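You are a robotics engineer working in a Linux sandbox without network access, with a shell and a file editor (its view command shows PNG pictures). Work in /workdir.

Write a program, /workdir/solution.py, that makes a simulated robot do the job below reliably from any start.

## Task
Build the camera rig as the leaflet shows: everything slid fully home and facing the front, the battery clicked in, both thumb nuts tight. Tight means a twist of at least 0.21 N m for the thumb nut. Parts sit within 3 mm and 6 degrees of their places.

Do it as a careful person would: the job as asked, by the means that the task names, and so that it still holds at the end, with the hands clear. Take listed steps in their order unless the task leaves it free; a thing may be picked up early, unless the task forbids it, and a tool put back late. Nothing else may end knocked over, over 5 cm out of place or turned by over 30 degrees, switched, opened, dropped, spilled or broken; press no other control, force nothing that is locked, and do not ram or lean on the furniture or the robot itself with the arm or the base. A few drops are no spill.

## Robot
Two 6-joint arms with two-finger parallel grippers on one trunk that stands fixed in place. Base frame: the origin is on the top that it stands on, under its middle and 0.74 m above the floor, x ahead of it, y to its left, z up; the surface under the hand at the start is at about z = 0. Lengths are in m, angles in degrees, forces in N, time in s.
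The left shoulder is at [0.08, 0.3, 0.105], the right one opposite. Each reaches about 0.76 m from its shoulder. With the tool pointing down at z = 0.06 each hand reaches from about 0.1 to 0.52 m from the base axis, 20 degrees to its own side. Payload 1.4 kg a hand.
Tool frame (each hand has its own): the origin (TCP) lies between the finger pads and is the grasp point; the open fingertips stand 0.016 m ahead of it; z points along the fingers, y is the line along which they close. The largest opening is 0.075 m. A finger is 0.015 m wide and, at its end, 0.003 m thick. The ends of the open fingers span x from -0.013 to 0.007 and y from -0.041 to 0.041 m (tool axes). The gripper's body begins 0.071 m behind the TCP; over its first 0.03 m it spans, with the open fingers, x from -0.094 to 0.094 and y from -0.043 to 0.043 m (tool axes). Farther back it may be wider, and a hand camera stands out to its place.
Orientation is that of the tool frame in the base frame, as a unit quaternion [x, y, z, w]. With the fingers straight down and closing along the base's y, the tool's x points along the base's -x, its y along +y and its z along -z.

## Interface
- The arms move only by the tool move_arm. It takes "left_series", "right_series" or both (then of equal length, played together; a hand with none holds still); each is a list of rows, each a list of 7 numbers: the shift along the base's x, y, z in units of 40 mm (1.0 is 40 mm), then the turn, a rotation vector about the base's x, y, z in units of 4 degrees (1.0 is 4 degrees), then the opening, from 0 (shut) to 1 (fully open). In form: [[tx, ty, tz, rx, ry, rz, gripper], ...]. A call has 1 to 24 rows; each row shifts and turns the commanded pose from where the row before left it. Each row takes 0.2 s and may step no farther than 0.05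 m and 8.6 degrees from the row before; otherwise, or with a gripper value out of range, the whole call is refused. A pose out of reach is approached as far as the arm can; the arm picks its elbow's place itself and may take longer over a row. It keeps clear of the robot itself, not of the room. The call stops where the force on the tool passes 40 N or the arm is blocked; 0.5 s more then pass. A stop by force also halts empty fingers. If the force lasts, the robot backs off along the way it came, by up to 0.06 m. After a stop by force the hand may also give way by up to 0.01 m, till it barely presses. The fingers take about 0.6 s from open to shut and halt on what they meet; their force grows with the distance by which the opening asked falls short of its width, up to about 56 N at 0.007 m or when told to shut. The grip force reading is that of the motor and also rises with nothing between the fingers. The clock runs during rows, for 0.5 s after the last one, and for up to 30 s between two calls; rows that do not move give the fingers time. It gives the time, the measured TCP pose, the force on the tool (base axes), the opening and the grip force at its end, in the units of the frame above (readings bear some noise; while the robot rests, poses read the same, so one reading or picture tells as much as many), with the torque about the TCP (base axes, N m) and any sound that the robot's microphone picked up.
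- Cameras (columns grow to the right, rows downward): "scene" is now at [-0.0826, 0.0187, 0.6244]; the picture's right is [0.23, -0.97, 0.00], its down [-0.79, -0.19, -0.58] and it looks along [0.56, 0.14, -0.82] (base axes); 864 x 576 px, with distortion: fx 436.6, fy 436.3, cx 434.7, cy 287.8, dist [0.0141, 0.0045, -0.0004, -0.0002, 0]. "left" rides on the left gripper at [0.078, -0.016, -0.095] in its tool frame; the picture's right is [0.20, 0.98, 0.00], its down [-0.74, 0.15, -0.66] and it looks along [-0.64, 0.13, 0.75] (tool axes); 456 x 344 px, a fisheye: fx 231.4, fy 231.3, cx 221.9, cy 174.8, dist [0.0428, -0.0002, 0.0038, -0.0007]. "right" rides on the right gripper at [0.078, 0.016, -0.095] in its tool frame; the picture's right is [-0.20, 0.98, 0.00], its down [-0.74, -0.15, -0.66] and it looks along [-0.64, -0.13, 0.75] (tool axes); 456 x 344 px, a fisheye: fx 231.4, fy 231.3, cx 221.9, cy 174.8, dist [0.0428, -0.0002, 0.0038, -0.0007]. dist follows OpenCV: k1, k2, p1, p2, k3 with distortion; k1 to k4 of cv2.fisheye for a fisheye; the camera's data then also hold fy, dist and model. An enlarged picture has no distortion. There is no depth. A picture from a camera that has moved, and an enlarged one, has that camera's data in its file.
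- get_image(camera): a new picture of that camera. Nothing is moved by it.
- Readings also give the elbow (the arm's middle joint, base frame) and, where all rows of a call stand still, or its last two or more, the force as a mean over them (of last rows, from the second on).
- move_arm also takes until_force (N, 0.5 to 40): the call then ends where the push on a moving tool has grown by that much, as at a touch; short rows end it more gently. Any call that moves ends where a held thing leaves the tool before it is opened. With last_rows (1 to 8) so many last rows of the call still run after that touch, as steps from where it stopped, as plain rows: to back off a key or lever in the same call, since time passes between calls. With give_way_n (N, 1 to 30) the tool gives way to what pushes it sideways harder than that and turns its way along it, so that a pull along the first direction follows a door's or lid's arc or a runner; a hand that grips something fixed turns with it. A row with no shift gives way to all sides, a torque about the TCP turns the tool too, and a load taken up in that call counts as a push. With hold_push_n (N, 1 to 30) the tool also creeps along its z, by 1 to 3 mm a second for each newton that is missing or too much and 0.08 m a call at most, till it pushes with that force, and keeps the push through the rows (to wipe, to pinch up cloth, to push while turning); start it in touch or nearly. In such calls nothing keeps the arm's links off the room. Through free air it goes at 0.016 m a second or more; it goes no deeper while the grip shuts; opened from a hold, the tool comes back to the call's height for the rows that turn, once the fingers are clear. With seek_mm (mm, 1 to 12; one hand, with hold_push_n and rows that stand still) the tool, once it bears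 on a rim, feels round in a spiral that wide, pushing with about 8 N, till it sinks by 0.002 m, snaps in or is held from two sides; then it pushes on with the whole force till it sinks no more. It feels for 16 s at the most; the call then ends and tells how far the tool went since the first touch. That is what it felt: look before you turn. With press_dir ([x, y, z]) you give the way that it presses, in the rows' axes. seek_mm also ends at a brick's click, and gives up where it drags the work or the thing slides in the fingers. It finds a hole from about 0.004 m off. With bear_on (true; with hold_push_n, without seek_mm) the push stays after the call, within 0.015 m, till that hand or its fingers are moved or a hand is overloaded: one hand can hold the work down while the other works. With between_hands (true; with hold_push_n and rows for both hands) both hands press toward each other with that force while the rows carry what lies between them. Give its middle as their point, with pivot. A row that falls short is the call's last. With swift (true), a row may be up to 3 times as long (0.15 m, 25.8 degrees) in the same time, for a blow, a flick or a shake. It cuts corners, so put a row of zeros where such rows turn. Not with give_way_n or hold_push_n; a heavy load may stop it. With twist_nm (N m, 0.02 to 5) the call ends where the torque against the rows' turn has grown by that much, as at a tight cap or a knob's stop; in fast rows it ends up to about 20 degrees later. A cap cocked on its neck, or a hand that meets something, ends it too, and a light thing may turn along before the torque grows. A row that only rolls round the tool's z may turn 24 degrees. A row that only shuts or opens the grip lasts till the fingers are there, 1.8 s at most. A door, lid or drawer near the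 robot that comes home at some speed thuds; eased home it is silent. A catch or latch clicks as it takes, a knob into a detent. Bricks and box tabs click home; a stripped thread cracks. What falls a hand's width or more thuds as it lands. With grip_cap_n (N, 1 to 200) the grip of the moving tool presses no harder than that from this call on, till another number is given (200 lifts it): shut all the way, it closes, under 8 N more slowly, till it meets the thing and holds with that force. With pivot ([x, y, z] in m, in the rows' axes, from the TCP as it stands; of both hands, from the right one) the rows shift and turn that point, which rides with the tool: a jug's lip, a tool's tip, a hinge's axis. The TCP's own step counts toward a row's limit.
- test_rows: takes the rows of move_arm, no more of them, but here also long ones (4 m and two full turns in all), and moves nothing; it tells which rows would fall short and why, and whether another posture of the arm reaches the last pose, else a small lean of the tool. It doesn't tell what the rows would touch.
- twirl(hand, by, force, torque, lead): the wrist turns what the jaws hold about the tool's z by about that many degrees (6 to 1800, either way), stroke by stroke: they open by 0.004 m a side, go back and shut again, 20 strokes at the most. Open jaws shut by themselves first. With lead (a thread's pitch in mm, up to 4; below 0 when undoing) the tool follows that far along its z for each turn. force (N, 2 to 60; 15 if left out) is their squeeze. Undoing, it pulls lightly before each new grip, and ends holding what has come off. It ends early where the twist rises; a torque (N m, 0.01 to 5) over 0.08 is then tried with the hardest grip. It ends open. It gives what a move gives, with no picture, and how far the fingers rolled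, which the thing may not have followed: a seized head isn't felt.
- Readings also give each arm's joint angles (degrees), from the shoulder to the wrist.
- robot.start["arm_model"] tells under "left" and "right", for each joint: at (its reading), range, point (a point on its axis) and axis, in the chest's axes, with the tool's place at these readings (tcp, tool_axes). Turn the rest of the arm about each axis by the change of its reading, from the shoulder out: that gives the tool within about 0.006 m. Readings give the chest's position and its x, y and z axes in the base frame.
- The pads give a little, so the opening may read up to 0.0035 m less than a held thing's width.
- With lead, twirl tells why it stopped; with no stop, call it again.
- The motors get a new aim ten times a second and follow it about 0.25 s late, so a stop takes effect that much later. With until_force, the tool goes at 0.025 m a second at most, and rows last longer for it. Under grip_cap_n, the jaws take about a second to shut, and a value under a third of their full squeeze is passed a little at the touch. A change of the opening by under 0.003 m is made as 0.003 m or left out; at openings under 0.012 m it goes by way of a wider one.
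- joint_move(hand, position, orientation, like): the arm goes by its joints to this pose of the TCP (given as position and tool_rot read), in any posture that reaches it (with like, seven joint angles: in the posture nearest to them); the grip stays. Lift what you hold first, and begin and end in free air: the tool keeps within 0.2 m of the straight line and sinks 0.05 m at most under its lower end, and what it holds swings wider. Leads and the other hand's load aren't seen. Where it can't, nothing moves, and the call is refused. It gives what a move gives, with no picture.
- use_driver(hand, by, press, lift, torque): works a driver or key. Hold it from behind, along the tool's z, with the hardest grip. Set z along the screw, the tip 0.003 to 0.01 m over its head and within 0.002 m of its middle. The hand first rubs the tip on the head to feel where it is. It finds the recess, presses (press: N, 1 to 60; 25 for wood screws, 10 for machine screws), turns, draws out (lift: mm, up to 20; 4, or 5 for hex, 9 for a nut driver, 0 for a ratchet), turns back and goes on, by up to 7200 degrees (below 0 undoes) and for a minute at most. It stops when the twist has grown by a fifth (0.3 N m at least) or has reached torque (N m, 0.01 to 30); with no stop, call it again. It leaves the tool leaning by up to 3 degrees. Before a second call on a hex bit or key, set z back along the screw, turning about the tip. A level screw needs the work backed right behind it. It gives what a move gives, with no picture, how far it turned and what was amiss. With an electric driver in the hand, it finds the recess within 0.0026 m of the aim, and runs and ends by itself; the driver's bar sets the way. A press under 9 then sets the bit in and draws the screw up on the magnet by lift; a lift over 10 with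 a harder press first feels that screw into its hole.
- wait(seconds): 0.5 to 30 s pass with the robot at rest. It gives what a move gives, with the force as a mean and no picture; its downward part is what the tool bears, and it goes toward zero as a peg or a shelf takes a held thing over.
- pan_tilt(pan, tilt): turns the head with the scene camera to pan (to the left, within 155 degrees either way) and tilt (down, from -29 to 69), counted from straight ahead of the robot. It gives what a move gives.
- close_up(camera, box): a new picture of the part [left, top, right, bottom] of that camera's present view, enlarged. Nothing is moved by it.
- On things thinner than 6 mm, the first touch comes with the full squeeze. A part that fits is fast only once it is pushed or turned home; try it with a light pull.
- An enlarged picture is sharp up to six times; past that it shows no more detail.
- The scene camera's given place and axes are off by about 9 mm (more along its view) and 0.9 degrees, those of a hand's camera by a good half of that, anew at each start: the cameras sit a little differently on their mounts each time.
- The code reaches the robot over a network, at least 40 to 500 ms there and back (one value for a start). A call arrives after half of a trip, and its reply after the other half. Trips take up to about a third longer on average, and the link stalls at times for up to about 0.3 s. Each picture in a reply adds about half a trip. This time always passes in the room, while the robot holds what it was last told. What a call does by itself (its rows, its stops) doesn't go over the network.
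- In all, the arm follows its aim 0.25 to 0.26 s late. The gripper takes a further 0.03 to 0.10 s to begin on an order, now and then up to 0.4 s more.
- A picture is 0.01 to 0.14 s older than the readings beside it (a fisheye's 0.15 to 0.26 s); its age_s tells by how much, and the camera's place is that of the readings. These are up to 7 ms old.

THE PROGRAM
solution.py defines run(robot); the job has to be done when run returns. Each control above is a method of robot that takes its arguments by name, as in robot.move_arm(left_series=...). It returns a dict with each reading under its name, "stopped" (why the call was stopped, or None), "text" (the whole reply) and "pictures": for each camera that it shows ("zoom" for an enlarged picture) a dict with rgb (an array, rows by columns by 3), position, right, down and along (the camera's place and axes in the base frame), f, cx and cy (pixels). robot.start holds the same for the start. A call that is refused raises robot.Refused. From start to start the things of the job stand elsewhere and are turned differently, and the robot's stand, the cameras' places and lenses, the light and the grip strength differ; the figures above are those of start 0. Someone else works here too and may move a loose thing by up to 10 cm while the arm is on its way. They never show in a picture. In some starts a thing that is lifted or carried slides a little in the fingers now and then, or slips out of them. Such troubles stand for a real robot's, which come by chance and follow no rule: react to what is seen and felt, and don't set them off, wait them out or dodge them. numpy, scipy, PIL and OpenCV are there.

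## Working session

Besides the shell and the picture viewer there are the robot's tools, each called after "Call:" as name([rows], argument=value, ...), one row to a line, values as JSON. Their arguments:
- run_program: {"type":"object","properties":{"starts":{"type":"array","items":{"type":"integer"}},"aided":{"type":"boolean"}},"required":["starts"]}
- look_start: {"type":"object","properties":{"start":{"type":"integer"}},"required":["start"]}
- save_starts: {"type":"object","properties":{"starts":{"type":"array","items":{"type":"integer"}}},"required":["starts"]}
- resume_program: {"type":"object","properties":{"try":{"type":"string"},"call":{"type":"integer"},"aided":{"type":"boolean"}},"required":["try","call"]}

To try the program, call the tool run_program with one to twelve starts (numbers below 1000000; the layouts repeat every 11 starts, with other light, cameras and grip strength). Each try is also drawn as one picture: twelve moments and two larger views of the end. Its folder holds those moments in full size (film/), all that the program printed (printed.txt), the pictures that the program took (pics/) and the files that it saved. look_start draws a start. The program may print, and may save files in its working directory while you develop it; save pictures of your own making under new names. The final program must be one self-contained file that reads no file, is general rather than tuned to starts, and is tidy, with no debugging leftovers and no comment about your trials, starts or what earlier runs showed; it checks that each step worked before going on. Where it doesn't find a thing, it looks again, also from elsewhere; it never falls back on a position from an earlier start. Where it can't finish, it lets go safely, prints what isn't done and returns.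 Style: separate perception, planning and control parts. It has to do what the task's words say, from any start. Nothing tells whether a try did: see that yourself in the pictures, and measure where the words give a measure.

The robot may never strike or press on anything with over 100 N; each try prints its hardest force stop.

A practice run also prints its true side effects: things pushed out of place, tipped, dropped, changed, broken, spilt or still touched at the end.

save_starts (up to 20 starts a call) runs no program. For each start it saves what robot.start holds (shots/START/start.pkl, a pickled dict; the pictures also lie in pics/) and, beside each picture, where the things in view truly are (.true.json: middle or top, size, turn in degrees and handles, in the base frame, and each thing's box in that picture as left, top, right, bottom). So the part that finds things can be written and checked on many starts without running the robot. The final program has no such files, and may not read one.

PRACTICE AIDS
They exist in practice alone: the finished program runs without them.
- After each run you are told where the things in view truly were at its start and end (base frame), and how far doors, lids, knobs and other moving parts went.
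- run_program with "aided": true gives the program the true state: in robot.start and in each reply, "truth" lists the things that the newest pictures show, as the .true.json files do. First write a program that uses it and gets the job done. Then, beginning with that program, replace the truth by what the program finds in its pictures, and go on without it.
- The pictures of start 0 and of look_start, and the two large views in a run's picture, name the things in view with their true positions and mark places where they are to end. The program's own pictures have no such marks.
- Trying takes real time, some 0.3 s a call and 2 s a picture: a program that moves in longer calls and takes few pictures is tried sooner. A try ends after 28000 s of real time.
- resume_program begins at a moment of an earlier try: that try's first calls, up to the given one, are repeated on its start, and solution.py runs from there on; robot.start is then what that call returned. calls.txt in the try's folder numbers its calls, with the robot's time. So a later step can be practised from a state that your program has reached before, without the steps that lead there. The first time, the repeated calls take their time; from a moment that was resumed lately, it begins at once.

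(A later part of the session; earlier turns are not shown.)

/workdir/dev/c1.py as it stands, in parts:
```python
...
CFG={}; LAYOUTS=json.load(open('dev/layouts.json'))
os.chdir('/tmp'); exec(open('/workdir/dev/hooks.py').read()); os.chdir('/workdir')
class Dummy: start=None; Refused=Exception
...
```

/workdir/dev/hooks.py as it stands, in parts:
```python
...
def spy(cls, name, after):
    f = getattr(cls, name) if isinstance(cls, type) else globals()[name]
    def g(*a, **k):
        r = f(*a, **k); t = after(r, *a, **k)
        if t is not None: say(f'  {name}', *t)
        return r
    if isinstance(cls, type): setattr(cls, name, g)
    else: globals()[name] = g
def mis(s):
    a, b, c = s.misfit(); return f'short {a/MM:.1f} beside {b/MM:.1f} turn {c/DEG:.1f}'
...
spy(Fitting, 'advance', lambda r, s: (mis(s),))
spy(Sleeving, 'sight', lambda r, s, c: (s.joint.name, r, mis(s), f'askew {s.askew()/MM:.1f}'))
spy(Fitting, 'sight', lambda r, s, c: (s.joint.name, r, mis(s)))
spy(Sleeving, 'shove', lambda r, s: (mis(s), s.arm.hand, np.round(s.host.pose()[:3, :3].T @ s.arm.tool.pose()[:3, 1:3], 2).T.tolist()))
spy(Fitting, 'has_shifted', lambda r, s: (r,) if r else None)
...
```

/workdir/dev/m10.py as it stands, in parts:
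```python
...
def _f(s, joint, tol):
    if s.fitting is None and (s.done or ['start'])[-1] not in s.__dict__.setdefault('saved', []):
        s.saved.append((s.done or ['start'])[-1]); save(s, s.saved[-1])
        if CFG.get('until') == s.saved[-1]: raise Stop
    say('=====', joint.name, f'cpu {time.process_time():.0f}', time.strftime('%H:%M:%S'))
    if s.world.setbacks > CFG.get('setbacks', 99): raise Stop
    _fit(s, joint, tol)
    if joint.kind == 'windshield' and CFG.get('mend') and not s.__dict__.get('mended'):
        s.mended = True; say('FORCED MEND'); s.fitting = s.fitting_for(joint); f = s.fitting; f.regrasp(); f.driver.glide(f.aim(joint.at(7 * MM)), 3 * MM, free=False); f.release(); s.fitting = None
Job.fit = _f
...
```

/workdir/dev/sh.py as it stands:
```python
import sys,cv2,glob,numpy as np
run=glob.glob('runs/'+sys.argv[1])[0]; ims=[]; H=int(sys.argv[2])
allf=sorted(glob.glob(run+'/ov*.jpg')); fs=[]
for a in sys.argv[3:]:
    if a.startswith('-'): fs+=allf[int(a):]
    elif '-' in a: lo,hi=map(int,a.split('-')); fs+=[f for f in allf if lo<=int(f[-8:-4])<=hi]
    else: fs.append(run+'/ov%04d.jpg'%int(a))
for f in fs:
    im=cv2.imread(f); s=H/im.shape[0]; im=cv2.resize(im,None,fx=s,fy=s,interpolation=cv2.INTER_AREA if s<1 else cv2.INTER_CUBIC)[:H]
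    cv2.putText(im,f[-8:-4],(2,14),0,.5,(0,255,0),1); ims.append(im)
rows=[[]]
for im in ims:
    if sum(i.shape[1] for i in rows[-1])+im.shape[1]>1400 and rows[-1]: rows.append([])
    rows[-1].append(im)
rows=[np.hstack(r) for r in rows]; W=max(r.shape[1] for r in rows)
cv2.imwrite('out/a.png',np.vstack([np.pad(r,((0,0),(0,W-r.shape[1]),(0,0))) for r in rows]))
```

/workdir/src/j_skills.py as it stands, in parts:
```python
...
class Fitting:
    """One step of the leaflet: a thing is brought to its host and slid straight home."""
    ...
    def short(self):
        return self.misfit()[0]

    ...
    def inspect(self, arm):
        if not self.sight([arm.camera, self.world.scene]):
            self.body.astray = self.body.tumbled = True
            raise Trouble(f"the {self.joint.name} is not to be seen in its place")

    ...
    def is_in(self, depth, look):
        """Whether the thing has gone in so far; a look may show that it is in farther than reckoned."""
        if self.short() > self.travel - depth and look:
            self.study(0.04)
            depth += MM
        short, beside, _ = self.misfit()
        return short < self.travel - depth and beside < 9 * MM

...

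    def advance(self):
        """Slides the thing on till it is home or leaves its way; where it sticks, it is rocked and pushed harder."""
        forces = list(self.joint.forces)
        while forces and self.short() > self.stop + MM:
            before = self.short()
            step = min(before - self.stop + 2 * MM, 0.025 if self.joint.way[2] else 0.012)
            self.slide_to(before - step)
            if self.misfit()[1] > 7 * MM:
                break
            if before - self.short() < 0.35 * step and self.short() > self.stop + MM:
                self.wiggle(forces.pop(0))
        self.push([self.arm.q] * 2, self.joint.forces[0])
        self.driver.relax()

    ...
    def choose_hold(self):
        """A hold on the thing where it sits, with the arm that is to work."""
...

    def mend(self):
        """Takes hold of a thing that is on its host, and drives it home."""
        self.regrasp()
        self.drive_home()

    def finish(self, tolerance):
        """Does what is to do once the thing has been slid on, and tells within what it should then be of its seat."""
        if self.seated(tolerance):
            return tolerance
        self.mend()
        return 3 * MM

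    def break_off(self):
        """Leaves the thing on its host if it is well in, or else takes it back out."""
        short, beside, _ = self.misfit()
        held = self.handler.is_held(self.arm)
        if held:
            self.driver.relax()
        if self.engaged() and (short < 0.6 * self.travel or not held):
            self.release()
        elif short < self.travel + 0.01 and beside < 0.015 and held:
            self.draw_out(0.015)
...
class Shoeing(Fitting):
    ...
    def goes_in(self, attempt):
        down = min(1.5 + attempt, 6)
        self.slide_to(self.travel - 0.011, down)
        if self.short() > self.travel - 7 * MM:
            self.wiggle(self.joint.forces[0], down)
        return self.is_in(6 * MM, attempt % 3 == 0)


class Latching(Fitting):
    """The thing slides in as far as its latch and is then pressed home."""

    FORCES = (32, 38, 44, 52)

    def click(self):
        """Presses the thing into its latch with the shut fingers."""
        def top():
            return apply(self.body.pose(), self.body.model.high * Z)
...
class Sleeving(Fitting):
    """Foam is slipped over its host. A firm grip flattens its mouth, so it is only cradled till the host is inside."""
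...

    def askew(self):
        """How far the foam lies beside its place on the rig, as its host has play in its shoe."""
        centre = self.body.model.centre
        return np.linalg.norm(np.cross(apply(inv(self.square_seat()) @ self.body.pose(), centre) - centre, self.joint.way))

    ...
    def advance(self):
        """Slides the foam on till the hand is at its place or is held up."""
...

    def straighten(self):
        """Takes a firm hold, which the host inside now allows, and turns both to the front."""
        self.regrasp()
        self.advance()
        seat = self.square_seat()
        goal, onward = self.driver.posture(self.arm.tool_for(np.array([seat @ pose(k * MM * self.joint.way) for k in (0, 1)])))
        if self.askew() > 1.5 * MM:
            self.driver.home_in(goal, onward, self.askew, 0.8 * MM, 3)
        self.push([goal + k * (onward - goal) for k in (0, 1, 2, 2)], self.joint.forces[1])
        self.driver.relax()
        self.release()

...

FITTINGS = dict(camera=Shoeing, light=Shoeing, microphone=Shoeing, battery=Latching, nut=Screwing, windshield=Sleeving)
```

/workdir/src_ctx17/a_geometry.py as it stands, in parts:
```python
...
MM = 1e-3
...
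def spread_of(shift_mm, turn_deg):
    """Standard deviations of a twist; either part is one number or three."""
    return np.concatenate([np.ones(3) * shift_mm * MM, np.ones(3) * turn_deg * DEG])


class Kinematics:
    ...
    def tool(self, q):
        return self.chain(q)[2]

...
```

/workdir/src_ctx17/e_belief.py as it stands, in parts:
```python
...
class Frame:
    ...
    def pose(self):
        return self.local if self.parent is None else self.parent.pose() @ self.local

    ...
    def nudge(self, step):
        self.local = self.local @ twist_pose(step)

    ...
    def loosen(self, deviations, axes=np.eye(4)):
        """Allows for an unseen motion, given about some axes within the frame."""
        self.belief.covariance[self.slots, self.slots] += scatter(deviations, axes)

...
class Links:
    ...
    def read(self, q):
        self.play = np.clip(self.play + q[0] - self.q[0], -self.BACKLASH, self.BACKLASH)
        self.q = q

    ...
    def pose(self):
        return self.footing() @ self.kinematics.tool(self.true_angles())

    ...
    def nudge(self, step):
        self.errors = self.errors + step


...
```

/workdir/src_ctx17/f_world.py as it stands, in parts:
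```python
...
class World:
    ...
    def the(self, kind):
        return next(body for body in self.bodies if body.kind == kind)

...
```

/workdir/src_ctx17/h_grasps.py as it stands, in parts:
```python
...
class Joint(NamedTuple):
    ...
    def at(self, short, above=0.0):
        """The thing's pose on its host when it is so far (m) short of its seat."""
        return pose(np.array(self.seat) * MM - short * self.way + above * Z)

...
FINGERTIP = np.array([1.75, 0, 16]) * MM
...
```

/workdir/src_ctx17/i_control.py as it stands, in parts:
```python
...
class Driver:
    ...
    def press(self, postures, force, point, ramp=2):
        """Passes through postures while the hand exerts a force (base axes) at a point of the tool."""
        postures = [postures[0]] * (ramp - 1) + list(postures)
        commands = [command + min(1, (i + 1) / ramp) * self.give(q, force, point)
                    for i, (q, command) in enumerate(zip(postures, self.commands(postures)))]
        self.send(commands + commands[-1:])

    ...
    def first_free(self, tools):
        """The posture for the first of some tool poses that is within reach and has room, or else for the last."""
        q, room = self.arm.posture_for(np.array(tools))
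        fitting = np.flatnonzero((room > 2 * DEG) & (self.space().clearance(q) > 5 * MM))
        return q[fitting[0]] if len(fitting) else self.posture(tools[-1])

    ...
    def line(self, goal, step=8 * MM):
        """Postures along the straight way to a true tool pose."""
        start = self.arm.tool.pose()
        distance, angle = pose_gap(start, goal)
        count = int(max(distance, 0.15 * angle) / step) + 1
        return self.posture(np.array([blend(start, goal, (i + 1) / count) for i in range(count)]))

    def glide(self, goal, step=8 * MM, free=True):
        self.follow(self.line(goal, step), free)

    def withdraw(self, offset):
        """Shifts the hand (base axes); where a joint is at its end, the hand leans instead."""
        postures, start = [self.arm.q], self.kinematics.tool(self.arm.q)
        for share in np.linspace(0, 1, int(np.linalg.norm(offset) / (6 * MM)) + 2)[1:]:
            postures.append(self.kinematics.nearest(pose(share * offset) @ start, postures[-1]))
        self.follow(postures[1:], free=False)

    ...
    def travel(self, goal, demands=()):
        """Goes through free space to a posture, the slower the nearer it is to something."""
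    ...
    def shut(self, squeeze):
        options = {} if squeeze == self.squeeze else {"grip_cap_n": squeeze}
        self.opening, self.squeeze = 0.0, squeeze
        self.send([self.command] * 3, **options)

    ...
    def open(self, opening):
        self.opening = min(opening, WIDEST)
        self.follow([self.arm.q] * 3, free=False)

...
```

```bash
cd /workdir; for d in runs/087_*; do echo -n "$d: "; grep -E "sight windshield|sight micro|FORCED|regrasp|has_shifted|shove|TROUBLE" $d/log.txt | awk '/sight windshield/{s=1} s' | sed -E 's/^[0-9]+ +//; s/sight windshield True short/s/; s/sight microphone True short/M/; s/beside [0-9.]+ turn [0-9.]+ askew/a/; s/beside [0-9.]+ turn [0-9.]+//; s/regrasp.*/REGRASP/; s/FORCED MEND/F/; s/has_shifted True/HS/; s/TROUBLE no grasp reaches.*/NG/' | tr '\n' '|' | cut -c1-600; echo; done
```

```text
runs/087_start179: s 28.2 a 1.6|s 0.0 a 3.0|s 0.5 a 0.8|F|REGRASP|s 15.4 a 3.2|M 16.8 |M 18.6 |HS|NG|NG|NG|s 16.7 a 7.8|s 15.5 a 10.0|HS|REGRASP|s -17.8 a 0.3|s -18.1 a 0.9|TROUBLE the windshield does not sit as it should|TROUBLE no grasp takes the windshield to its seat|TROUBLE the windshield is not to be found|

runs/087_start180: s 27.7 a 3.4|s -1.0 a 6.3|s -0.0 a 2.0|REGRASP|s 6.1 a 1.5|s 6.8 a 0.9|s 1.2 a 1.8|shove short 1.2  left [[0.25, 0.01, -0.97], [-0.59, 0.79, -0.15]]|F|REGRASP|s 10.3 a 0.9|M 5.9 |M 5.3 |HS|REGRASP|M 1.3 |M 1.2 |s 11.0 a 1.1|s 10.4 a 0.6|HS|s 11.3 a 1.4|s 1.0 a 1.3|shove short 1.0  left [[0.26, 0.02, -0.97], [-0.65, 0.75, -0.16]]|

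runs/087_start181: s 28.4 a 0.7|s 0.7 a 1.9|s 3.7 a 1.4|s 1.7 a 0.2|s 1.2 a 1.0|shove short 1.2  right [[0.27, -0.02, -0.96], [-0.7, 0.68, -0.21]]|F|REGRASP|s 1.9 a 1.6|M 1.5 |s 2.3 a 1.9|s 2.5 a 2.0|HS|s 2.7 a 2.3|s 1.9 a 3.6|shove short 1.9  right [[0.26, 0.01, -0.97], [-0.63, 0.76, -0.16]]|s 1.4 a 3.0|TROUBLE the windshield does not sit as it should|REGRASP|s 1.2 a 2.1|

runs/087_start182: s 27.2 a 1.2|s -0.3 a 0.4|s 1.2 a 0.5|F|REGRASP|s 10.9 a 0.7|M 5.8 |M 5.6 |HS|REGRASP|M 1.1 |M 1.0 |s 12.2 a 3.3|s 12.1 a 1.4|HS|s 12.3 a 2.8|s 2.7 a 2.6|shove short 2.7  left [[0.26, 0.03, -0.97], [-0.59, 0.79, -0.14]]|

runs/087_start183: s 27.6 a 1.6|s -0.3 a 1.4|s 0.6 a 0.9|F|REGRASP|s 6.2 a 1.1|M 1.6 |s 5.5 a 1.1|s 7.0 a 1.3|HS|s 5.5 a 1.8|s 1.0 a 0.8|shove short 1.0  left [[0.25, 0.01, -0.97], [-0.29, 0.95, -0.07]]|

runs/087_start184: s 26.3 a 1.6|s 0.0 a 2.2|s 0.0 a 1.3|F|REGRASP|s 6.1 a 0.8|M 1.7 |s 5.9 a 1.7|s 5.6 a 0.4|HS|s 6.1 a 0.5|s 0.5 a 0.9|shove short 0.5  right [[-0.01, 0.01, 1.0], [0.31, 0.95, -0.0]]|

runs/087_start185: s 27.3 a 1.1|s 1.3 a 1.7|s 1.4 a 0.5|F|REGRASP|s 2.9 a 0.6|M 5.4 |M 5.0 |HS|NG|NG|NG|s 2.3 a 0.5|s 2.4 a 0.9|HS|s 2.8 a 0.1|s 1.3 a 0.6|shove short 1.3  left [[0.26, 0.03, -0.96], [-0.51, 0.85, -0.11]]|

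runs/087_start186: s 27.6 a 1.6|s 0.6 a 1.4|s 0.9 a 1.2|F|REGRASP|s 14.8 a 0.9|M 4.6 |M 4.7 |HS|NG|NG|NG|s 15.8 a 3.0|s 15.1 a 0.7|HS|s 13.7 a 0.3|s -1.0 a 0.3|shove short -1.0  left [[0.26, -0.01, 0.97], [0.32, 0.94, -0.07]]|

runs/087_start187: s 33.8 a 0.6|s -0.7 a 2.1|s 0.3 a 1.1|F|REGRASP|s 1.5 a 1.1|M 5.1 |M 4.4 |HS|NG|NG|NG|s 1.7 a 1.5|

runs/087_start188: s 26.1 a 0.4|s -0.4 a 1.2|s 0.4 a 0.4|F|REGRASP|s 6.6 a 0.4|M 1.5 |s 7.7 a 0.7|s 6.3 a 0.3|HS|s 7.5 a 0.2|s 1.7 a 0.2|shove short 1.7  right [[0.27, 0.02, -0.96], [-0.31, 0.95, -0.07]]|

runs/087_start189: s 26.6 a 3.0|s 1.0 a 0.8|s 0.9 a 0.5|F|REGRASP|s 4.2 a 1.5|M 4.9 |M 2.9 |HS|NG|NG|NG|s 6.1 a 3.3|s 6.3 a 1.6|HS|s 4.5 a 0.2|s 0.7 a 0.6|shove short 0.7  left [[0.25, 0.01, -0.97], [-0.31, 0.95, -0.07]]|

runs/087_start190: s 28.1 a 1.0|s 0.3 a 1.6|s 0.7 a 0.9|F|REGRASP|s 4.0 a 0.4|M 3.9 |M 3.4 |HS|NG|NG|NG|s 4.5 a 0.8|s 5.8 a 0.1|HS|s 4.6 a 0.7|s -0.0 a 0.9|shove short -0.0  left [[-0.0, -0.01, 1.0], [0.34, 0.94, 0.01]]|
```

```bash
cd /workdir; sed -n '/^class Frame/,/^class Camera/p' src/e_belief.py | grep -A12 "def nudge\|def loosen\|def place\|def expect"; sed -n '/^class Body/,/^class /p' src/f_world.py src/e_belief.py | head -60
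```

```text
    def nudge(self, step):
        self.local = self.local @ twist_pose(step)

    def attach(self, parent):
        """Lets the frame move with another parent from now on."""
        self.belief.transform(self.slots, self.slopes(parent))
        self.parent, self.local = parent, self.pose_in(parent)

    def place(self, parent, local, deviations):
        """Forgets where the frame was."""
        self.parent, self.local = parent, local
        self.belief.scale(self.slots, 0.0)
        self.loosen(deviations)

    def relabel(self, symmetry):
        """Describes the same thing by axes that are turned by one of its symmetries."""
        rows = np.zeros((6, len(self.belief.covariance)))
        rows[:, self.slots] = adjoint(inv(symmetry))
        self.belief.transform(self.slots, rows)
        self.local = self.local @ symmetry

    def loosen(self, deviations, axes=np.eye(4)):
        """Allows for an unseen motion, given about some axes within the frame."""
        self.belief.covariance[self.slots, self.slots] += scatter(deviations, axes)

    def expect(self, origin, local, deviations, axes=np.eye(4)):
        """Takes in that the frame has about this pose against an origin."""
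        root = adjoint(inv(axes)) / deviations[:, None]
        self.belief.update(self, origin, local, root.T @ root, np.zeros(6))


class Links:
    """The chain of an arm. Unknown are its footing, each joint's zero, and how each bends under its load."""

    MASSES = np.array([1.47, 0.98, 0.47, 0.4, 0.7])
    BACKLASH = 0.12 * DEG

    def __init__(self, belief, kinematics, q):
--
    def nudge(self, step):
        self.errors = self.errors + step


class Slack(Frame):
    """What the chain's model leaves out; it changes as the arm moves."""

    SIZE = spread_of(1.0, 0.3)

    def __init__(self, belief, links):
        super().__init__(belief, links, np.eye(4), self.SIZE)

    def fade(self, travel):
class Body(Frame):
    """One of the things. `grasp` tells how it is held and `joint` where it has been fitted.

    A thing is `astray` till it is found, and `tumbled` if it may lie in any way.
    Its `certainty` is the evidence against its facing another way.
    `found_from` is the eye that found it, till a look from another side has borne that out.
    """

    def __init__(self, belief, kind, local, deviations):
        super().__init__(belief, None, local, deviations)
        self.kind, self.model = kind, MODELS[kind]
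        self.grasp, self.pressed_to, self.joint, self.setbacks = None, 0.0, None, 0
        self.astray, self.tumbled, self.certainty, self.found_from = True, False, 0.0, None

    def relabel(self, symmetry):
        super().relabel(symmetry)
        if self.grasp is not None:
            self.grasp = self.grasp._replace(tool=inv(symmetry) @ self.grasp.tool)

    def centre(self):
        return apply(self.pose(), self.model.centre)

    def pieces(self):
        """The thing's shape; foam is as flat as the fingers press it."""
        if self.grasp is None or not self.grasp.pinch.soft:
            return [(self.model, np.eye(4))]
        axes, share = pose(self.model.centre, self.grasp.tool[:3, :3]), (self.pressed_to + 0.6 * MM) / self.grasp.width()
        return [(self.model, axes @ np.diag([1, np.clip(share, 0.4, 1), 1, 1]) @ inv(axes))]

    def level_axes(self):
        """Axes at the thing's middle that lie like those of the base."""
        return pose(self.model.centre, self.pose()[:3, :3].T)

    def was_seen(self):
        return self.centre()[2] > -0.5

    def play(self):
        """How the thing may have moved unseen: in the fingers, on its host or on the table."""
        if self.grasp is not None:
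            return scatter(spread_of([4, 0.1, 4], [0.2, 7, 0.2]), self.grasp.pads())
        if self.parent is not None:
            way = 0.0 if self.joint is None else np.abs(self.joint.way)
            return scatter(spread_of(1 + 3 * way, 1.5), pose(self.model.centre))
        return scatter(spread_of([4, 4, 0.05], [0.05, 0.05, 4]), self.level_axes())
```

```bash
cd /workdir; for s in 183 187 186 185; do echo "== $s"; grep -E "TROUBLE|=====|plan_leg|SEND" runs/087_start$s/log.txt | cut -c1-200 | awk '/TROUBLE|SEND/{print p2; print p1; print} {p2=p1; p1=$0}' | uniq | grep -v "no grasp reaches" | head -24; done
```

```text
== 183
58 ===== camera cpu 35 21:02:59
72   plan_leg camera l(-38, 16, 60)50deg cost 7.0 put [ 0.27 -0.  ]
79 TROUBLE a pose is out of the left arm's reach
117 ===== battery cpu 42 21:04:41
117   plan_leg battery l(0, 0, 37.5)20deg cost 2.3 seat
164 TROUBLE the left arm was stopped: stopped in row 10 (left hand): the arm was blocked (hand on something outside); the commanded pose is now the measured one
117   plan_leg battery l(0, 0, 37.5)20deg cost 2.3 seat
164 TROUBLE the left arm was stopped: stopped in row 10 (left hand): the arm was blocked (hand on something outside); the commanded pose is now the measured one
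164    SEND from [-22.0, 43.0, 41.0, 70.0, -11.0, 8.0] to [-22.0, 42.0, 42.0, 71.0, -10.0, 9.0] 11 at [-23.0, 41.0, 43.0, 70.0, -9.0, 9.0] [-0.2  0.9  5.6]
164 TROUBLE the left arm was stopped: stopped in row 10 (left hand): the arm was blocked (hand on something outside); the commanded pose is now the measured one
164    SEND from [-22.0, 43.0, 41.0, 70.0, -11.0, 8.0] to [-22.0, 42.0, 42.0, 71.0, -10.0, 9.0] 11 at [-23.0, 41.0, 43.0, 70.0, -9.0, 9.0] [-0.2  0.9  5.6]
168 TROUBLE the left arm was stopped: stopped in row 10 (left hand): the arm was blocked (hand on something outside); the commanded pose is now the measured one
164    SEND from [-22.0, 43.0, 41.0, 70.0, -11.0, 8.0] to [-22.0, 42.0, 42.0, 71.0, -10.0, 9.0] 11 at [-23.0, 41.0, 43.0, 70.0, -9.0, 9.0] [-0.2  0.9  5.6]
168 TROUBLE the left arm was stopped: stopped in row 10 (left hand): the arm was blocked (hand on something outside); the commanded pose is now the measured one
168    SEND from [-22.0, 42.0, 42.0, 70.0, -11.0, 8.0] to [-22.0, 43.0, 40.0, 72.0, -10.0, 9.0] 11 at [-23.0, 44.0, 39.0, 73.0, -8.0, 9.0] [-2.9  2.1  3.9]
255 ===== left grip cpu 53 21:08:36
255   plan_leg grip l(0, 0, 48)60deg cost 1.8 seat
295 TROUBLE the left grip sticks on its way
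949 ===== microphone cpu 103 21:37:56
949   plan_leg microphone l(0, 6.4, 34)50deg cost 0.9 seat
988 TROUBLE the microphone sticks on its way
== 187
175 ===== hood cpu 46 21:06:51
175   plan_leg hood l(0, 0, 12)60deg cost 4.6 seat
214 TROUBLE the left arm was stopped: stopped in row 19 (left hand): the arm was blocked; the commanded pose is now the measured one
175   plan_leg hood l(0, 0, 12)60deg cost 4.6 seat
214 TROUBLE the left arm was stopped: stopped in row 19 (left hand): the arm was blocked; the commanded pose is now the measured one
214    SEND from [-28.0, -5.0, 138.0, -25.0, -26.0, 13.0] to [-28.0, -7.0, 138.0, -39.0, -26.0, 12.0] 17 at [-27.0, -5.0, 141.0, -25.0, -25.0, 11.0] [-1.  -1.2 -2. ]
331 ===== top bar cpu 62 21:12:35
331   plan_leg bar l(0, 11, 7.5)0deg cost 4.5 put [0.22 0.23]
346 TROUBLE the bar has slipped
346 ===== top bar cpu 64 21:13:04
359   plan_leg bar r(0, 11, 7.5)30deg cost 6.2 PASS
401 TROUBLE the bar is not to be seen in the fingers
401 ===== top bar cpu 87 21:15:40
417 TROUBLE the bar does not stand as it was put down
1046   plan_leg windshield r(0, -2, 15.5)15deg cost 2.4 seat
1154 ===== microphone cpu 159 21:47:16
1154 ===== microphone cpu 159 21:47:16
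1154 ===== microphone cpu 159 21:47:16
== 186
142 ===== battery cpu 44 21:05:23
142   plan_leg battery l(0, 0, 37.5)30deg cost 2.3 seat
195 TROUBLE the left arm was stopped: stopped in row 9 (left hand): the force on the tool passed its limit at 41 N (the readings are from after the stop); the commanded pose is now the measured one
142   plan_leg battery l(0, 0, 37.5)30deg cost 2.3 seat
195 TROUBLE the left arm was stopped: stopped in row 9 (left hand): the force on the tool passed its limit at 41 N (the readings are from after the stop); the commanded pose is now the measured one
195    SEND from [-37.0, 35.0, 54.0, 73.0, -2.0, 8.0] to [-37.0, 34.0, 53.0, 74.0, -3.0, 8.0] 11 at [-37.0, 36.0, 53.0, 75.0, -3.0, 8.0] [ 0.  -0.1  5.1]
407 ===== left nut cpu 70 21:14:47
407   plan_leg nut l(0, 0, 11)35deg cost 1.4 seat
414 TROUBLE the nut is not where it was
822 ===== microphone cpu 97 21:36:07
822   plan_leg microphone r(0, 6.4, 34)30deg cost 3.3 put [0.22 0.  ]
838 TROUBLE the microphone has slipped
838 ===== microphone cpu 100 21:36:46
846   plan_leg microphone r(0, -17, 34)32deg cost 7.3 put [0.37 0.35]
874 TROUBLE the microphone does not stand as it was put down
978   plan_leg windshield l(0, -2, 15.5)35deg cost 2.6 seat
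1061 ===== microphone cpu 150 21:45:34
1061 ===== microphone cpu 150 21:45:34
1061 ===== microphone cpu 150 21:45:34
== 185
123 ===== battery cpu 42 21:05:01
123   plan_leg battery l(0, 0, 37.5)20deg cost 0.2 seat
165 TROUBLE the left arm was stopped: stopped in row 6 (left hand): the force on the tool passed its limit at 40 N (the readings are from after the stop); the commanded pose is now the measured one
123   plan_leg battery l(0, 0, 37.5)20deg cost 0.2 seat
165 TROUBLE the left arm was stopped: stopped in row 6 (left hand): the force on the tool passed its limit at 40 N (the readings are from after the stop); the commanded pose is now the measured one
165    SEND from [-36.0, 26.0, 67.0, 74.0, -2.0, 11.0] to [-36.0, 26.0, 66.0, 75.0, -1.0, 10.0] 11 at [-36.0, 27.0, 67.0, 74.0, -2.0, 10.0] [-0.4 -0.5  0.9]
203 ===== left grip cpu 50 21:07:38
203   plan_leg grip l(0, 0, 48)60deg cost 1.8 seat
208 TROUBLE the grip is not where it was
933   plan_leg windshield l(0, -2, 15.5)0deg cost 5.1 put [ 0.12 -0.03]
958   plan_leg windshield r(0, -2, 15.5)15deg cost 2.3 seat
1017 TROUBLE the windshield does not go on
1037   plan_leg windshield r(0, -2, 15.5)15deg cost 2.7 seat
1122 ===== microphone cpu 151 21:45:43
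1122 ===== microphone cpu 151 21:45:43
1122 ===== microphone cpu 151 21:45:43
```

```bash
cd /workdir; python3 - <<'E'
exec(open('dev/ed.py').read())
s=open('src/j_skills.py').read()
a=s.index('    def askew(self):'); b=s.index('    def advance(self):\n        """Slides the foam on')
s=s[:a]+s[b:]
a=s.index('    def straighten(self):'); b=s.index('FITTINGS = dict(')
s=s[:a]+'''    def mend(self):
        """Pushes the foam home by its end, and its host with it. A grip would drag both back as it is let go."""
        def aim(short):
            return self.host.pose() @ self.joint.at(short + lead) @ pose(end, rotation) @ pose(-FINGERTIP)

        model, way, rotation = self.body.model, self.joint.way, self.choose_hold().tool()[:3, :3]
        end, lead = model.centre + (model.low - model.centre) * way, 4 * MM * np.linalg.norm(np.cross(rotation[:, 2], way))
        driver, onward = self.driver, self.host.pose()[:3, :3] @ way
        driver.shut(20)
        driver.travel(driver.first_free([aim(self.short() + gap) for gap in (0.02, 0.014, 0.008)]))
        self.inspect(self.arm)
        slack = max(0.0, Fitting(self.handler, self.host.joint, self.host, self.host.parent).short())
        driver.glide(aim(self.short() + 4 * MM), 4 * MM)
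        driver.press(driver.line(aim(-slack - MM), 2.5 * MM), self.joint.forces[1] * onward, FINGERTIP)
        driver.withdraw(-0.02 * onward)
        self.host.nudge(np.concatenate([0.7 * slack * way, np.zeros(3)]))
        self.host.loosen(spread_of(0.5 * slack / MM * way, 0))
        self.inspect(self.arm)


'''+s[b:]
s=s.replace('''        return self.is_in(6 * MM, attempt % 3 == 0)

''','''        return self.is_in(6 * MM, attempt % 3 == 0)

    def mend(self):
        """No grasp reaches a thing that wears the foam; it is pushed home through that."""
        foam = self.world.the("windshield")
        if foam.parent is self.body:
            Sleeving(self.handler, foam.joint, foam, self.body).mend()
        else:
            super().mend()

''')
open('src/j_skills.py','w').write(s)
h=open('dev/hooks.py').read()
h=h.replace(", f'askew {s.askew()/MM:.1f}'))",", 'host', mis(Fitting(s.handler, s.host.joint, s.host, s.host.parent))))").replace("spy(Sleeving, 'shove'","spy(Sleeving, 'mend'")
open('dev/hooks.py','w').write(h)
E
grep -n "askew\|square_seat" src/*.py dev/hooks.py; awk '$1>=270 && $1<=330' runs/087_start183/log.txt | grep -v "see . \(grip\)" | cut -c1-170 | head -70
```

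```text
272   check_load [1.2 -0.2 -0.8 0.0 0.2 -0.1]
273      see l stand 0.93 54mm [0.3 -0.1 0.3 0.0 0.0 -0.0] 
274      see l stand 1.07 77mm [-0.1 -0.5 -0.1 -0.1 -0.0 0.0] 
275      see s stand 1.38 169mm [-0.1 -0.2 0.0 0.0 -0.0 0.0] 
277      see l stand 1.21 93mm [-0.7 -0.7 0.1 -0.1 0.1 0.0] 
278      see s stand 1.44 182mm [-0.1 -0.1 -0.0 0.0 -0.0 0.0] 
278   approach [[-1.5, 0.9, 129.3]] doubt [0.4 0.4 0.4 0.3 0.3 1.1]
285   home_in 0.27
286   goes_in 0 True [[0.2, 0.7, 117.8]] [-5.  3.  3.] w 28.3
287   slide_to     short 89.6 beside 0.5 turn 0.4 [-4.  4.  1.]
288   slide_to     short 61.0 beside 0.5 turn 0.5 [-5.  4.  2.]
289   slide_to     short 35.3 beside 0.6 turn 0.2 [-4.  2.  1.]
290   slide_to     short 12.9 beside 0.6 turn 0.3 [-1.  1.  2.]
291   slide_to     short -0.4 beside 0.8 turn 0.1 [-1.  0.  1.]
293   advance short 0.1 beside 0.6 turn 0.2
294      see l stand 1.00 302mm [-1.1 0.3 -0.6 0.4 0.2 0.1] 
295      see s stand 1.05 278mm [-0.1 -0.0 0.1 -0.0 0.1 -0.0] 
295 TROUBLE the left grip sticks on its way
295 ===== left grip cpu 57 21:09:54
305   check_load [3.2 -0.5 -6.9 0.1 -6.8 -0.0]
306      see l stand 1.08 58mm [0.5 0.4 1.5 0.0 -0.0 -0.0] 
307      see l stand 1.10 79mm [-0.3 -0.5 0.4 -0.1 0.1 0.0] 
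308      see s stand 1.40 171mm [-0.1 -0.2 -0.0 0.0 -0.0 0.0] 
310      see l stand 1.16 92mm [0.4 -0.6 0.2 -0.1 0.0 0.0] 
311      see s stand 1.39 193mm [-0.1 -0.2 0.0 0.0 -0.0 0.0] 
311   approach [[-1.0, 1.1, 131.8]] doubt [0.4 0.4 0.4 0.3 0.3 1.2]
312   home_in 0.38
313   goes_in 0 True [[-0.7, 0.1, 117.7]] [-5.  2.  2.] w 28.3
314   slide_to     short 90.0 beside 0.9 turn 0.6 [-5.  4.  2.]
315   slide_to     short 63.6 beside 0.9 turn 0.2 [-5.  4.  1.]
316   slide_to     short 38.9 beside 0.8 turn 0.2 [-2.  2.  2.]
317   slide_to     short 18.8 beside 1.3 turn 0.8 [-1.  1.  2.]
318   slide_to     short 10.8 beside 1.8 turn 1.1 [-1. -0.  5.]
319   slide_to     short 3.0 beside 1.2 turn 0.7 [-2.  2.  1.]
320   slide_to     short 2.3 beside 1.1 turn 0.7 [ 1. -0. -0.]
321   wiggle 3 short -0.7 beside 2.4 turn 0.9 [-5.  5.  3.] w 28.3
323   advance short 0.4 beside 1.1 turn 1.0
324      see l stand 0.98 298mm [-1.2 0.3 -0.4 0.4 0.2 0.1] 
327      see l stand 1.05 439mm [0.3 -0.6 0.2 0.1 -0.1 0.0] 
328      see s stand 1.10 311mm [-0.1 0.0 0.0 0.1 0.0 0.0] 
328   sight left grip True short -2.2 beside 2.5 turn 1.6
328 SAVED left grip
328 ===== right grip cpu 61 21:10:58
328   plan_leg grip r(0, 0, 48)50deg cost 1.2 seat
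```

```bash
cd /workdir; awk '$1>=190 && $1<=235' runs/087_start187/log.txt | cut -c1-170 | head -70; python3 dev/sh.py '087_start187' 420 199 200 218 219
```

```text
191      see l hood 0.75 940mm [1.0 0.1 0.3 0.1 0.1 -0.0] 
193      see l hood 0.78 935mm [2.8 9.3 0.3 13.1 -2.3 1.2] 
193      see s hood 0.50 237mm [-0.2 -0.3 -0.2 0.3 0.1 -0.2]  BAD
193   check_load [-0.7 0.6 -0.6 0.1 -7.0 0.3]
194      see l stand 0.78 1880mm [-0.7 1.3 0.5 0.2 0.0 -0.1] 
194      see l camera 1.05 192mm [0.3 0.3 -0.6 0.2 0.0 0.0] 
194      see l hood 0.71 949mm [0.7 -0.1 -0.2 0.0 -0.1 -0.2] 
195      see l stand 1.08 859mm [-0.6 -1.3 -0.0 0.0 -0.1 0.2] 
195      see l camera 1.05 182mm [-0.2 -0.0 -0.0 -0.0 0.0 -0.2] 
195      see l hood 0.79 924mm [0.2 0.1 0.1 0.2 -0.0 0.2] 
196      see s stand 1.08 621mm [-0.0 -0.1 0.0 -0.0 0.1 0.1] 
196      see s camera 1.18 1163mm [-0.2 0.1 -0.1 0.0 0.1 -0.7] 
196      see s hood 0.51 236mm [-0.1 -0.3 -0.1 0.1 -0.1 -0.3] 
198      see l stand 1.04 278mm [0.8 0.4 0.3 -0.1 -0.0 -0.0] 
198      see l camera 1.03 282mm [0.4 -0.5 -0.1 -0.0 -0.0 -0.3] 
198      see l hood 0.83 932mm [0.1 0.2 0.1 0.4 0.2 0.0] 
199      see s stand 1.09 672mm [0.0 0.1 0.0 -0.1 0.0 0.1] 
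199      see s camera 1.17 1200mm [-0.2 0.2 -0.1 0.0 0.1 -0.5] 
199      see s hood 0.64 238mm [-0.2 -0.5 -0.0 0.1 -0.3 -0.3] 
199   approach [[-1.4, -26.5, -4.7]] doubt [0.3 0.3 0.3 0.3 0.2 0.3]
207   home_in 1.63
208   goes_in 0 True [[-2.1, -13.4, -2.1]] [-1. -9. -1.] w 56.0
209   slide_to     short 10.9 beside 2.0 turn 2.0 [ -0. -17.   3.]
210   wiggle 3 short 8.6 beside 1.9 turn 1.6 [-2. -2. -2.] w 55.6
211   slide_to     short 6.2 beside 1.4 turn 1.7 [  1. -15.   4.]
212   wiggle 6 short 2.6 beside 3.3 turn 1.7 [-0. -6. -3.] w 55.6
213   slide_to     short 3.2 beside 1.4 turn 1.8 [  0. -14.   3.]
214 TROUBLE the left arm was stopped: stopped in row 19 (left hand): the arm was blocked; the commanded pose is now the measured one
214    SEND from [-28.0, -5.0, 138.0, -25.0, -26.0, 13.0] to [-28.0, -7.0, 138.0, -39.0, -26.0, 12.0] 17 at [-27.0, -5.0, 141.0, -25.0, -25.0, 11.0] [-1.  -1.2 -2. ]
214 ===== hood cpu 53 21:08:31
218      see l stand 1.13 1062mm [-2.9 3.3 0.2 -0.1 0.1 -3.1] WIDE
218      see l camera 1.06 441mm [0.5 0.8 0.0 1.6 -0.5 -2.3] WIDE
218      see l hood 1.22 819mm [4.8 -3.5 -0.3 -2.2 0.3 -0.6] 
219      see s stand 1.09 869mm [-2.0 1.4 0.1 0.0 -0.0 0.2] 
219      see s camera 1.11 983mm [-1.0 -0.6 0.2 -1.4 0.5 0.5] 
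219      see s hood 1.15 317mm [0.1 -0.7 -0.6 0.7 0.2 -0.2] 
219   sight hood True short 1.1 beside 0.3 turn 1.2
220 SAVED hood
220 ===== left grip cpu 53 21:08:39
220   plan_leg grip l(0, 0, 48)40deg cost 1.1 seat
223      see l grip 0.99 344mm [-0.0 1.7 -2.0 -0.2 0.1 0.2] 
223   overlook True
225      see l grip 1.08 345mm [-0.8 -0.4 1.0 -0.1 -0.1 0.0] 
227      see l grip 0.99 273mm [-0.6 0.1 -0.4 -0.1 0.1 0.2] 
230   reach [1.4 1.4 0.1 -0.2 0.1 0.3]
231   seize 28.7/29 56.2
233      see l grip 1.08 245mm [0.5 0.4 -9.9 2.2 -0.3 0.0] WIDE
233   check_load [-3.6 -0.1 -8.4 0.2 -2.1 -0.2][ WARN:0@0.013] global loadsave.cpp:275 findDecoder imread_('runs/087_start187/ov0200.jpg'): can't open/read file: check file path/integrity
Traceback (most recent call last):
  File "/workdir/dev/sh.py", line 9, in <module>
    im=cv2.imread(f); s=H/im.shape[0]; im=cv2.resize(im,None,fx=s,fy=s,interpolation=cv2.INTER_AREA if s<1 else cv2.INTER_CUBIC)[:H]
                          ^^^^^^^^
AttributeError: 'NoneType' object has no attribute 'shape'
```

```bash
cd /workdir; ls runs/087_start187/ov01[89]*.jpg | tr '\n' ' '; awk '$1>=175 && $1<=191' runs/087_start187/log.txt | cut -c1-170; python3 dev/sh.py '087_start187' 420 191 198 199 219; awk '$1>=262 && $1<=305' runs/087_start183/log.txt | grep "see . \(grip\)\|check" | cut -c1-170
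```

```text
runs/087_start187/ov0180.jpg runs/087_start187/ov0182.jpg runs/087_start187/ov0188.jpg runs/087_start187/ov0191.jpg runs/087_start187/ov0193.jpg runs/087_start187/ov0194.jpg runs/087_start187/ov0195.jpg runs/087_start187/ov0196.jpg runs/087_start187/ov0198.jpg runs/087_start187/ov0199.jpg 175      see s stand 1.24 1121mm [-0.0 0.1 0.0 0.0 0.1 -0.0] 
175      see s camera 1.15 1129mm [-0.2 -0.2 -0.0 -0.1 0.1 -0.4] 
175      see s battery 1.03 235mm [-0.1 0.1 -0.1 0.7 0.3 -0.8] 
175   sight battery True short -0.9 beside 0.2 turn 1.5
175 SAVED battery
175 ===== hood cpu 46 21:06:51
175   plan_leg hood l(0, 0, 12)60deg cost 4.6 seat
178   overlook True
180      see l hood 1.27 849mm [0.2 -1.3 -0.8 -0.5 -0.0 -0.3] 
182      see l hood 1.29 956mm [-0.2 -0.0 -0.4 0.1 0.1 -0.1] 
185   reach [-1.1 1.4 0.1 -0.1 -0.2 -0.0]
186   seize 57.4/56 37.5
188      see l hood 1.27 941mm [0.3 0.1 -0.1 0.2 0.4 1.0] 
188   check_load [-0.3 -0.1 0.4 -0.5 -0.2 -0.7]
191      see l hood 0.75 940mm [1.0 0.1 0.3 0.1 0.1 -0.0] 
262      see l grip 1.17 271mm [0.1 -0.2 -0.1 0.0 -0.2 -1.5] 
267      see l grip 1.04 267mm [0.4 -0.2 0.0 0.5 -0.1 0.0] 
267   check_load [1.5 -0.2 -0.7 0.0 -0.5 -0.0]
270      see l grip 0.93 260mm [-0.1 0.2 -0.4 0.5 0.1 -0.0] 
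272      see l grip 0.88 262mm [-0.1 0.3 -0.4 0.5 0.1 -0.0] 
272      see s grip 1.27 237mm [-0.6 -0.0 0.7 0.4 -0.2 0.0] 
272   check_load [1.2 -0.2 -0.8 0.0 0.2 -0.1]
273      see l grip 0.79 249mm [0.1 0.5 -0.5 0.1 0.1 0.0] 
274      see l grip 0.93 188mm [-0.3 1.1 -0.9 -1.4 0.1 0.0] WIDE
275      see s grip 1.37 156mm [-0.2 -1.1 0.9 1.4 0.1 -0.0] 
277      see l grip 0.87 119mm [-0.3 -0.2 -0.0 -0.1 0.2 0.0] 
278      see s grip 1.29 160mm [0.1 -0.8 -0.3 -0.2 -0.0 0.0] 
294      see l grip 0.85 189mm [-0.1 1.9 -10.9 -2.4 -0.3 0.1] WIDE
295      see s grip 0.26 150mm [0.0 -1.2 0.0 -0.9 -0.0 0.0]  BAD
299      see l grip 0.74 246mm [-0.1 -4.5 9.4 -7.8 0.0 0.0] WIDE
301      see l grip 0.85 246mm [-0.2 -1.8 9.4 -4.2 0.1 0.0] WIDE
301      see s grip 0.42 276mm [-1.8 -1.7 1.3 -0.1 0.3 0.0]  BAD
303      see l grip 0.92 260mm [0.3 -0.9 1.8 6.8 -0.0 0.2] WIDE
305      see l grip 0.76 252mm [-0.1 -0.5 0.2 -0.2 0.1 0.0] 
305      see s grip 0.44 292mm [-1.0 -2.3 0.2 -0.3 0.0 0.0]  BAD
305   check_load [3.2 -0.5 -6.9 0.1 -6.8 -0.0]
```

View /workdir/out/a.png

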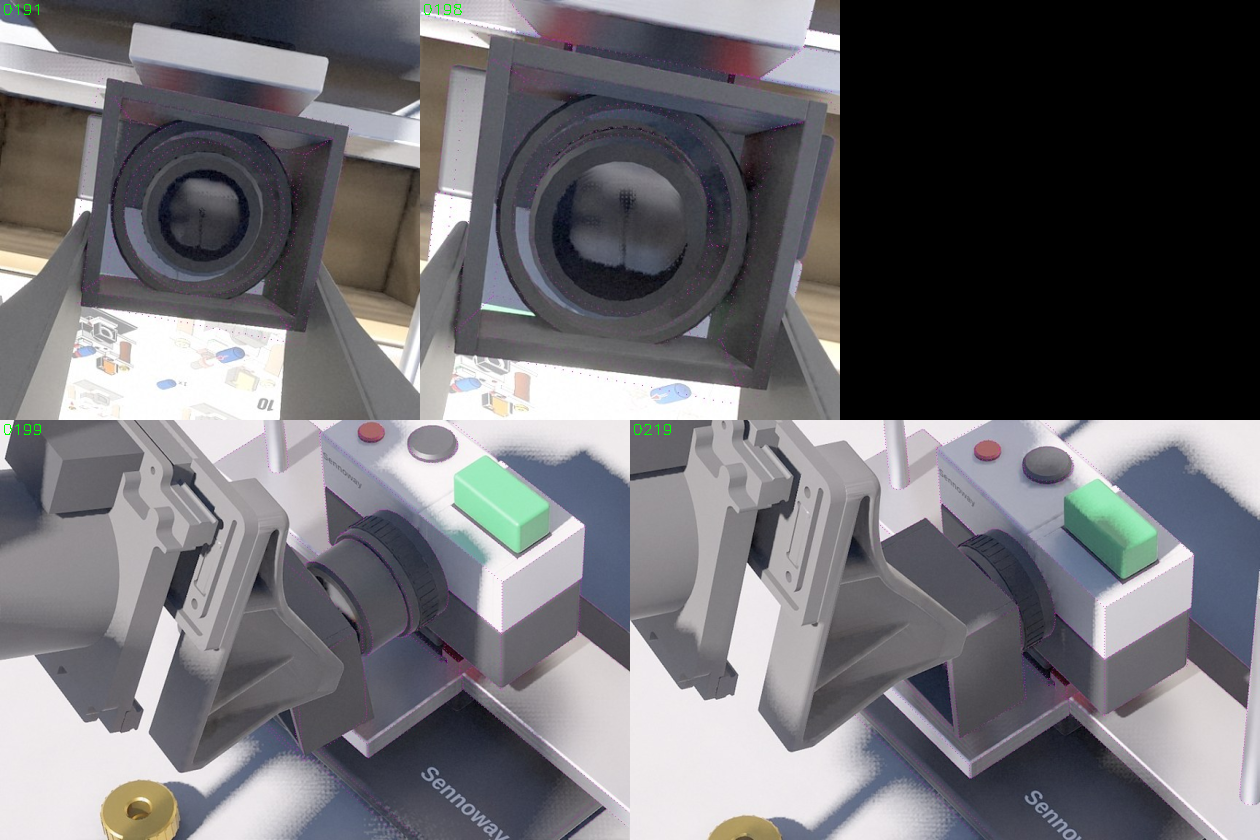

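```bash
cd /workdir; grep -E "see . stand.*WIDE|=====" runs/087_start183/log.txt | cut -c1-120 | head -30; awk '$1>=975 && $1<=1010' runs/087_start183/log.txt | grep -v "see . bar"| cut -c1-150 | head -60; python3 dev/sh.py '087_start183' 420 272 294 295 305
```

```text
58 ===== camera cpu 35 21:02:59
79 ===== camera cpu 38 21:03:45
117 ===== battery cpu 42 21:04:41
177 ===== camera cpu 47 21:06:30
192 ===== hood cpu 48 21:06:50
255 ===== left grip cpu 53 21:08:36
295 ===== left grip cpu 57 21:09:54
328 ===== right grip cpu 61 21:10:58
377 ===== top bar cpu 64 21:12:39
427      see l stand 0.74 144mm [0.9 -1.9 -0.1 0.2 -0.0 2.5] WIDE
428      see s stand 1.10 156mm [-0.5 2.3 0.0 -0.0 0.1 -2.6] WIDE
451 ===== left nut cpu 77 21:14:43
703 ===== right nut cpu 85 21:27:08
866 ===== light cpu 93 21:34:12
949 ===== microphone cpu 103 21:37:56
966      see l stand 0.80 174mm [-4.1 -4.8 0.3 0.1 0.2 -6.0] WIDE
971      see s stand 0.80 428mm [-7.6 -7.3 -0.0 -0.1 -0.0 -6.5] WIDE
988 ===== microphone cpu 107 21:39:35
1016 ===== filter cpu 113 21:40:30
1048 ===== windshield cpu 116 21:41:31
1078      see l stand 1.10 88mm [-1.5 2.9 -0.0 0.0 -0.0 1.8] WIDE
1134 ===== windshield cpu 132 21:44:20
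976   home_in 1.07
978   slide_to     short 12.9 beside 1.7 turn 0.5 [ 5. -3. -2.]
978   goes_in 0 True [[-0.3, -12.7, -1.6]] [ 5. -3. -2.] w 25.6
979   slide_to     short 10.8 beside 1.5 turn 1.8 [ 3. -7.  0.]
980   wiggle 2.5 short 9.5 beside 1.0 turn 1.7 [-3. -3.  4.] w 25.6
981   slide_to     short 9.8 beside 1.4 turn 2.6 [ 4. -7.  0.]
982   wiggle 3.5 short 8.6 beside 0.6 turn 2.7 [-4. -5.  4.] w 25.6
983   slide_to     short 9.6 beside 1.8 turn 2.5 [ 5. -8. -1.]
984   wiggle 4 short 8.7 beside 0.4 turn 2.8 [-4. -5.  3.] w 25.6
986   advance short 10.6 beside 1.2 turn 2.9
987      see l stand 0.81 27mm [0.2 -0.0 0.1 0.0 -0.0 -0.0]  few
987      see l microphone 0.99 257mm [-0.1 0.5 -0.1 -0.4 -0.0 0.0] 
988      see s stand 0.86 170mm [-0.2 -0.0 0.1 0.0 -0.1 -0.0] 
988      see s microphone 1.06 300mm [-0.4 -0.5 0.0 0.4 -0.0 0.0] 
988 TROUBLE the microphone sticks on its way
988 ===== microphone cpu 107 21:39:35
992      see l microphone 0.99 223mm [-0.1 -0.1 0.1 -0.1 0.0 0.1] 
994      see l microphone 0.96 231mm [0.0 0.0 0.1 -0.0 -0.1 0.1] 
994      see s microphone 1.05 265mm [-0.4 0.4 0.2 -0.1 0.0 -0.0] 
996      see l microphone 0.98 224mm [0.0 -0.1 -0.1 -0.2 -0.1 -0.1] 
998      see l microphone 0.99 227mm [0.0 -0.1 -0.1 -0.1 -0.0 0.0] 
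998      see s microphone 1.02 269mm [-0.1 0.3 0.1 0.0 -0.0 0.0] 
998   check_load [0.2 -0.3 -0.5 0.1 -0.4 0.9]
999      see l stand 0.85 155mm [0.3 0.0 0.4 -0.0 -0.1 0.1] 
999      see l microphone 0.80 208mm [0.0 -0.0 -0.2 -0.1 0.0 0.1] 
1000      see l stand 0.63 30mm [-0.1 0.2 0.2 -0.0 -0.1 0.1] 
1000      see l microphone 1.02 214mm [0.1 -0.1 -0.0 -0.1 -0.0 -0.0] 
1001      see s stand 0.83 261mm [0.1 -0.2 -0.1 -0.1 -0.0 -0.1] 
1001      see s microphone 1.01 266mm [-0.1 0.1 0.2 0.1 -0.1 0.0] 
1003      see l microphone 1.03 187mm [-0.2 -0.1 0.1 -0.0 0.1 0.0] 
1004      see s stand 0.85 459mm [0.1 0.0 -0.1 -0.1 -0.0 -0.0] 
1004      see s microphone 1.13 262mm [-0.1 0.0 -0.0 -0.0 -0.0 -0.0] 
1004   approach [[0.8, -25.4, 3.9]] doubt [0.3 0.3 0.3 0.2 0.2 0.2]
1005   home_in 0.80
1007   slide_to     short 13.7 beside 0.7 turn 0.3 [ 2. -4. -1.]
1007   goes_in 0 True [[0.4, -13.6, -0.6]] [ 2. -4. -1.] w 25.6
1008   slide_to     short 1.4 beside 1.0 turn 0.2 [ 2. -4. -2.]
1009   slide_to     short 1.0 beside 1.2 turn 0.6 [ 2. -5. -1.]
```

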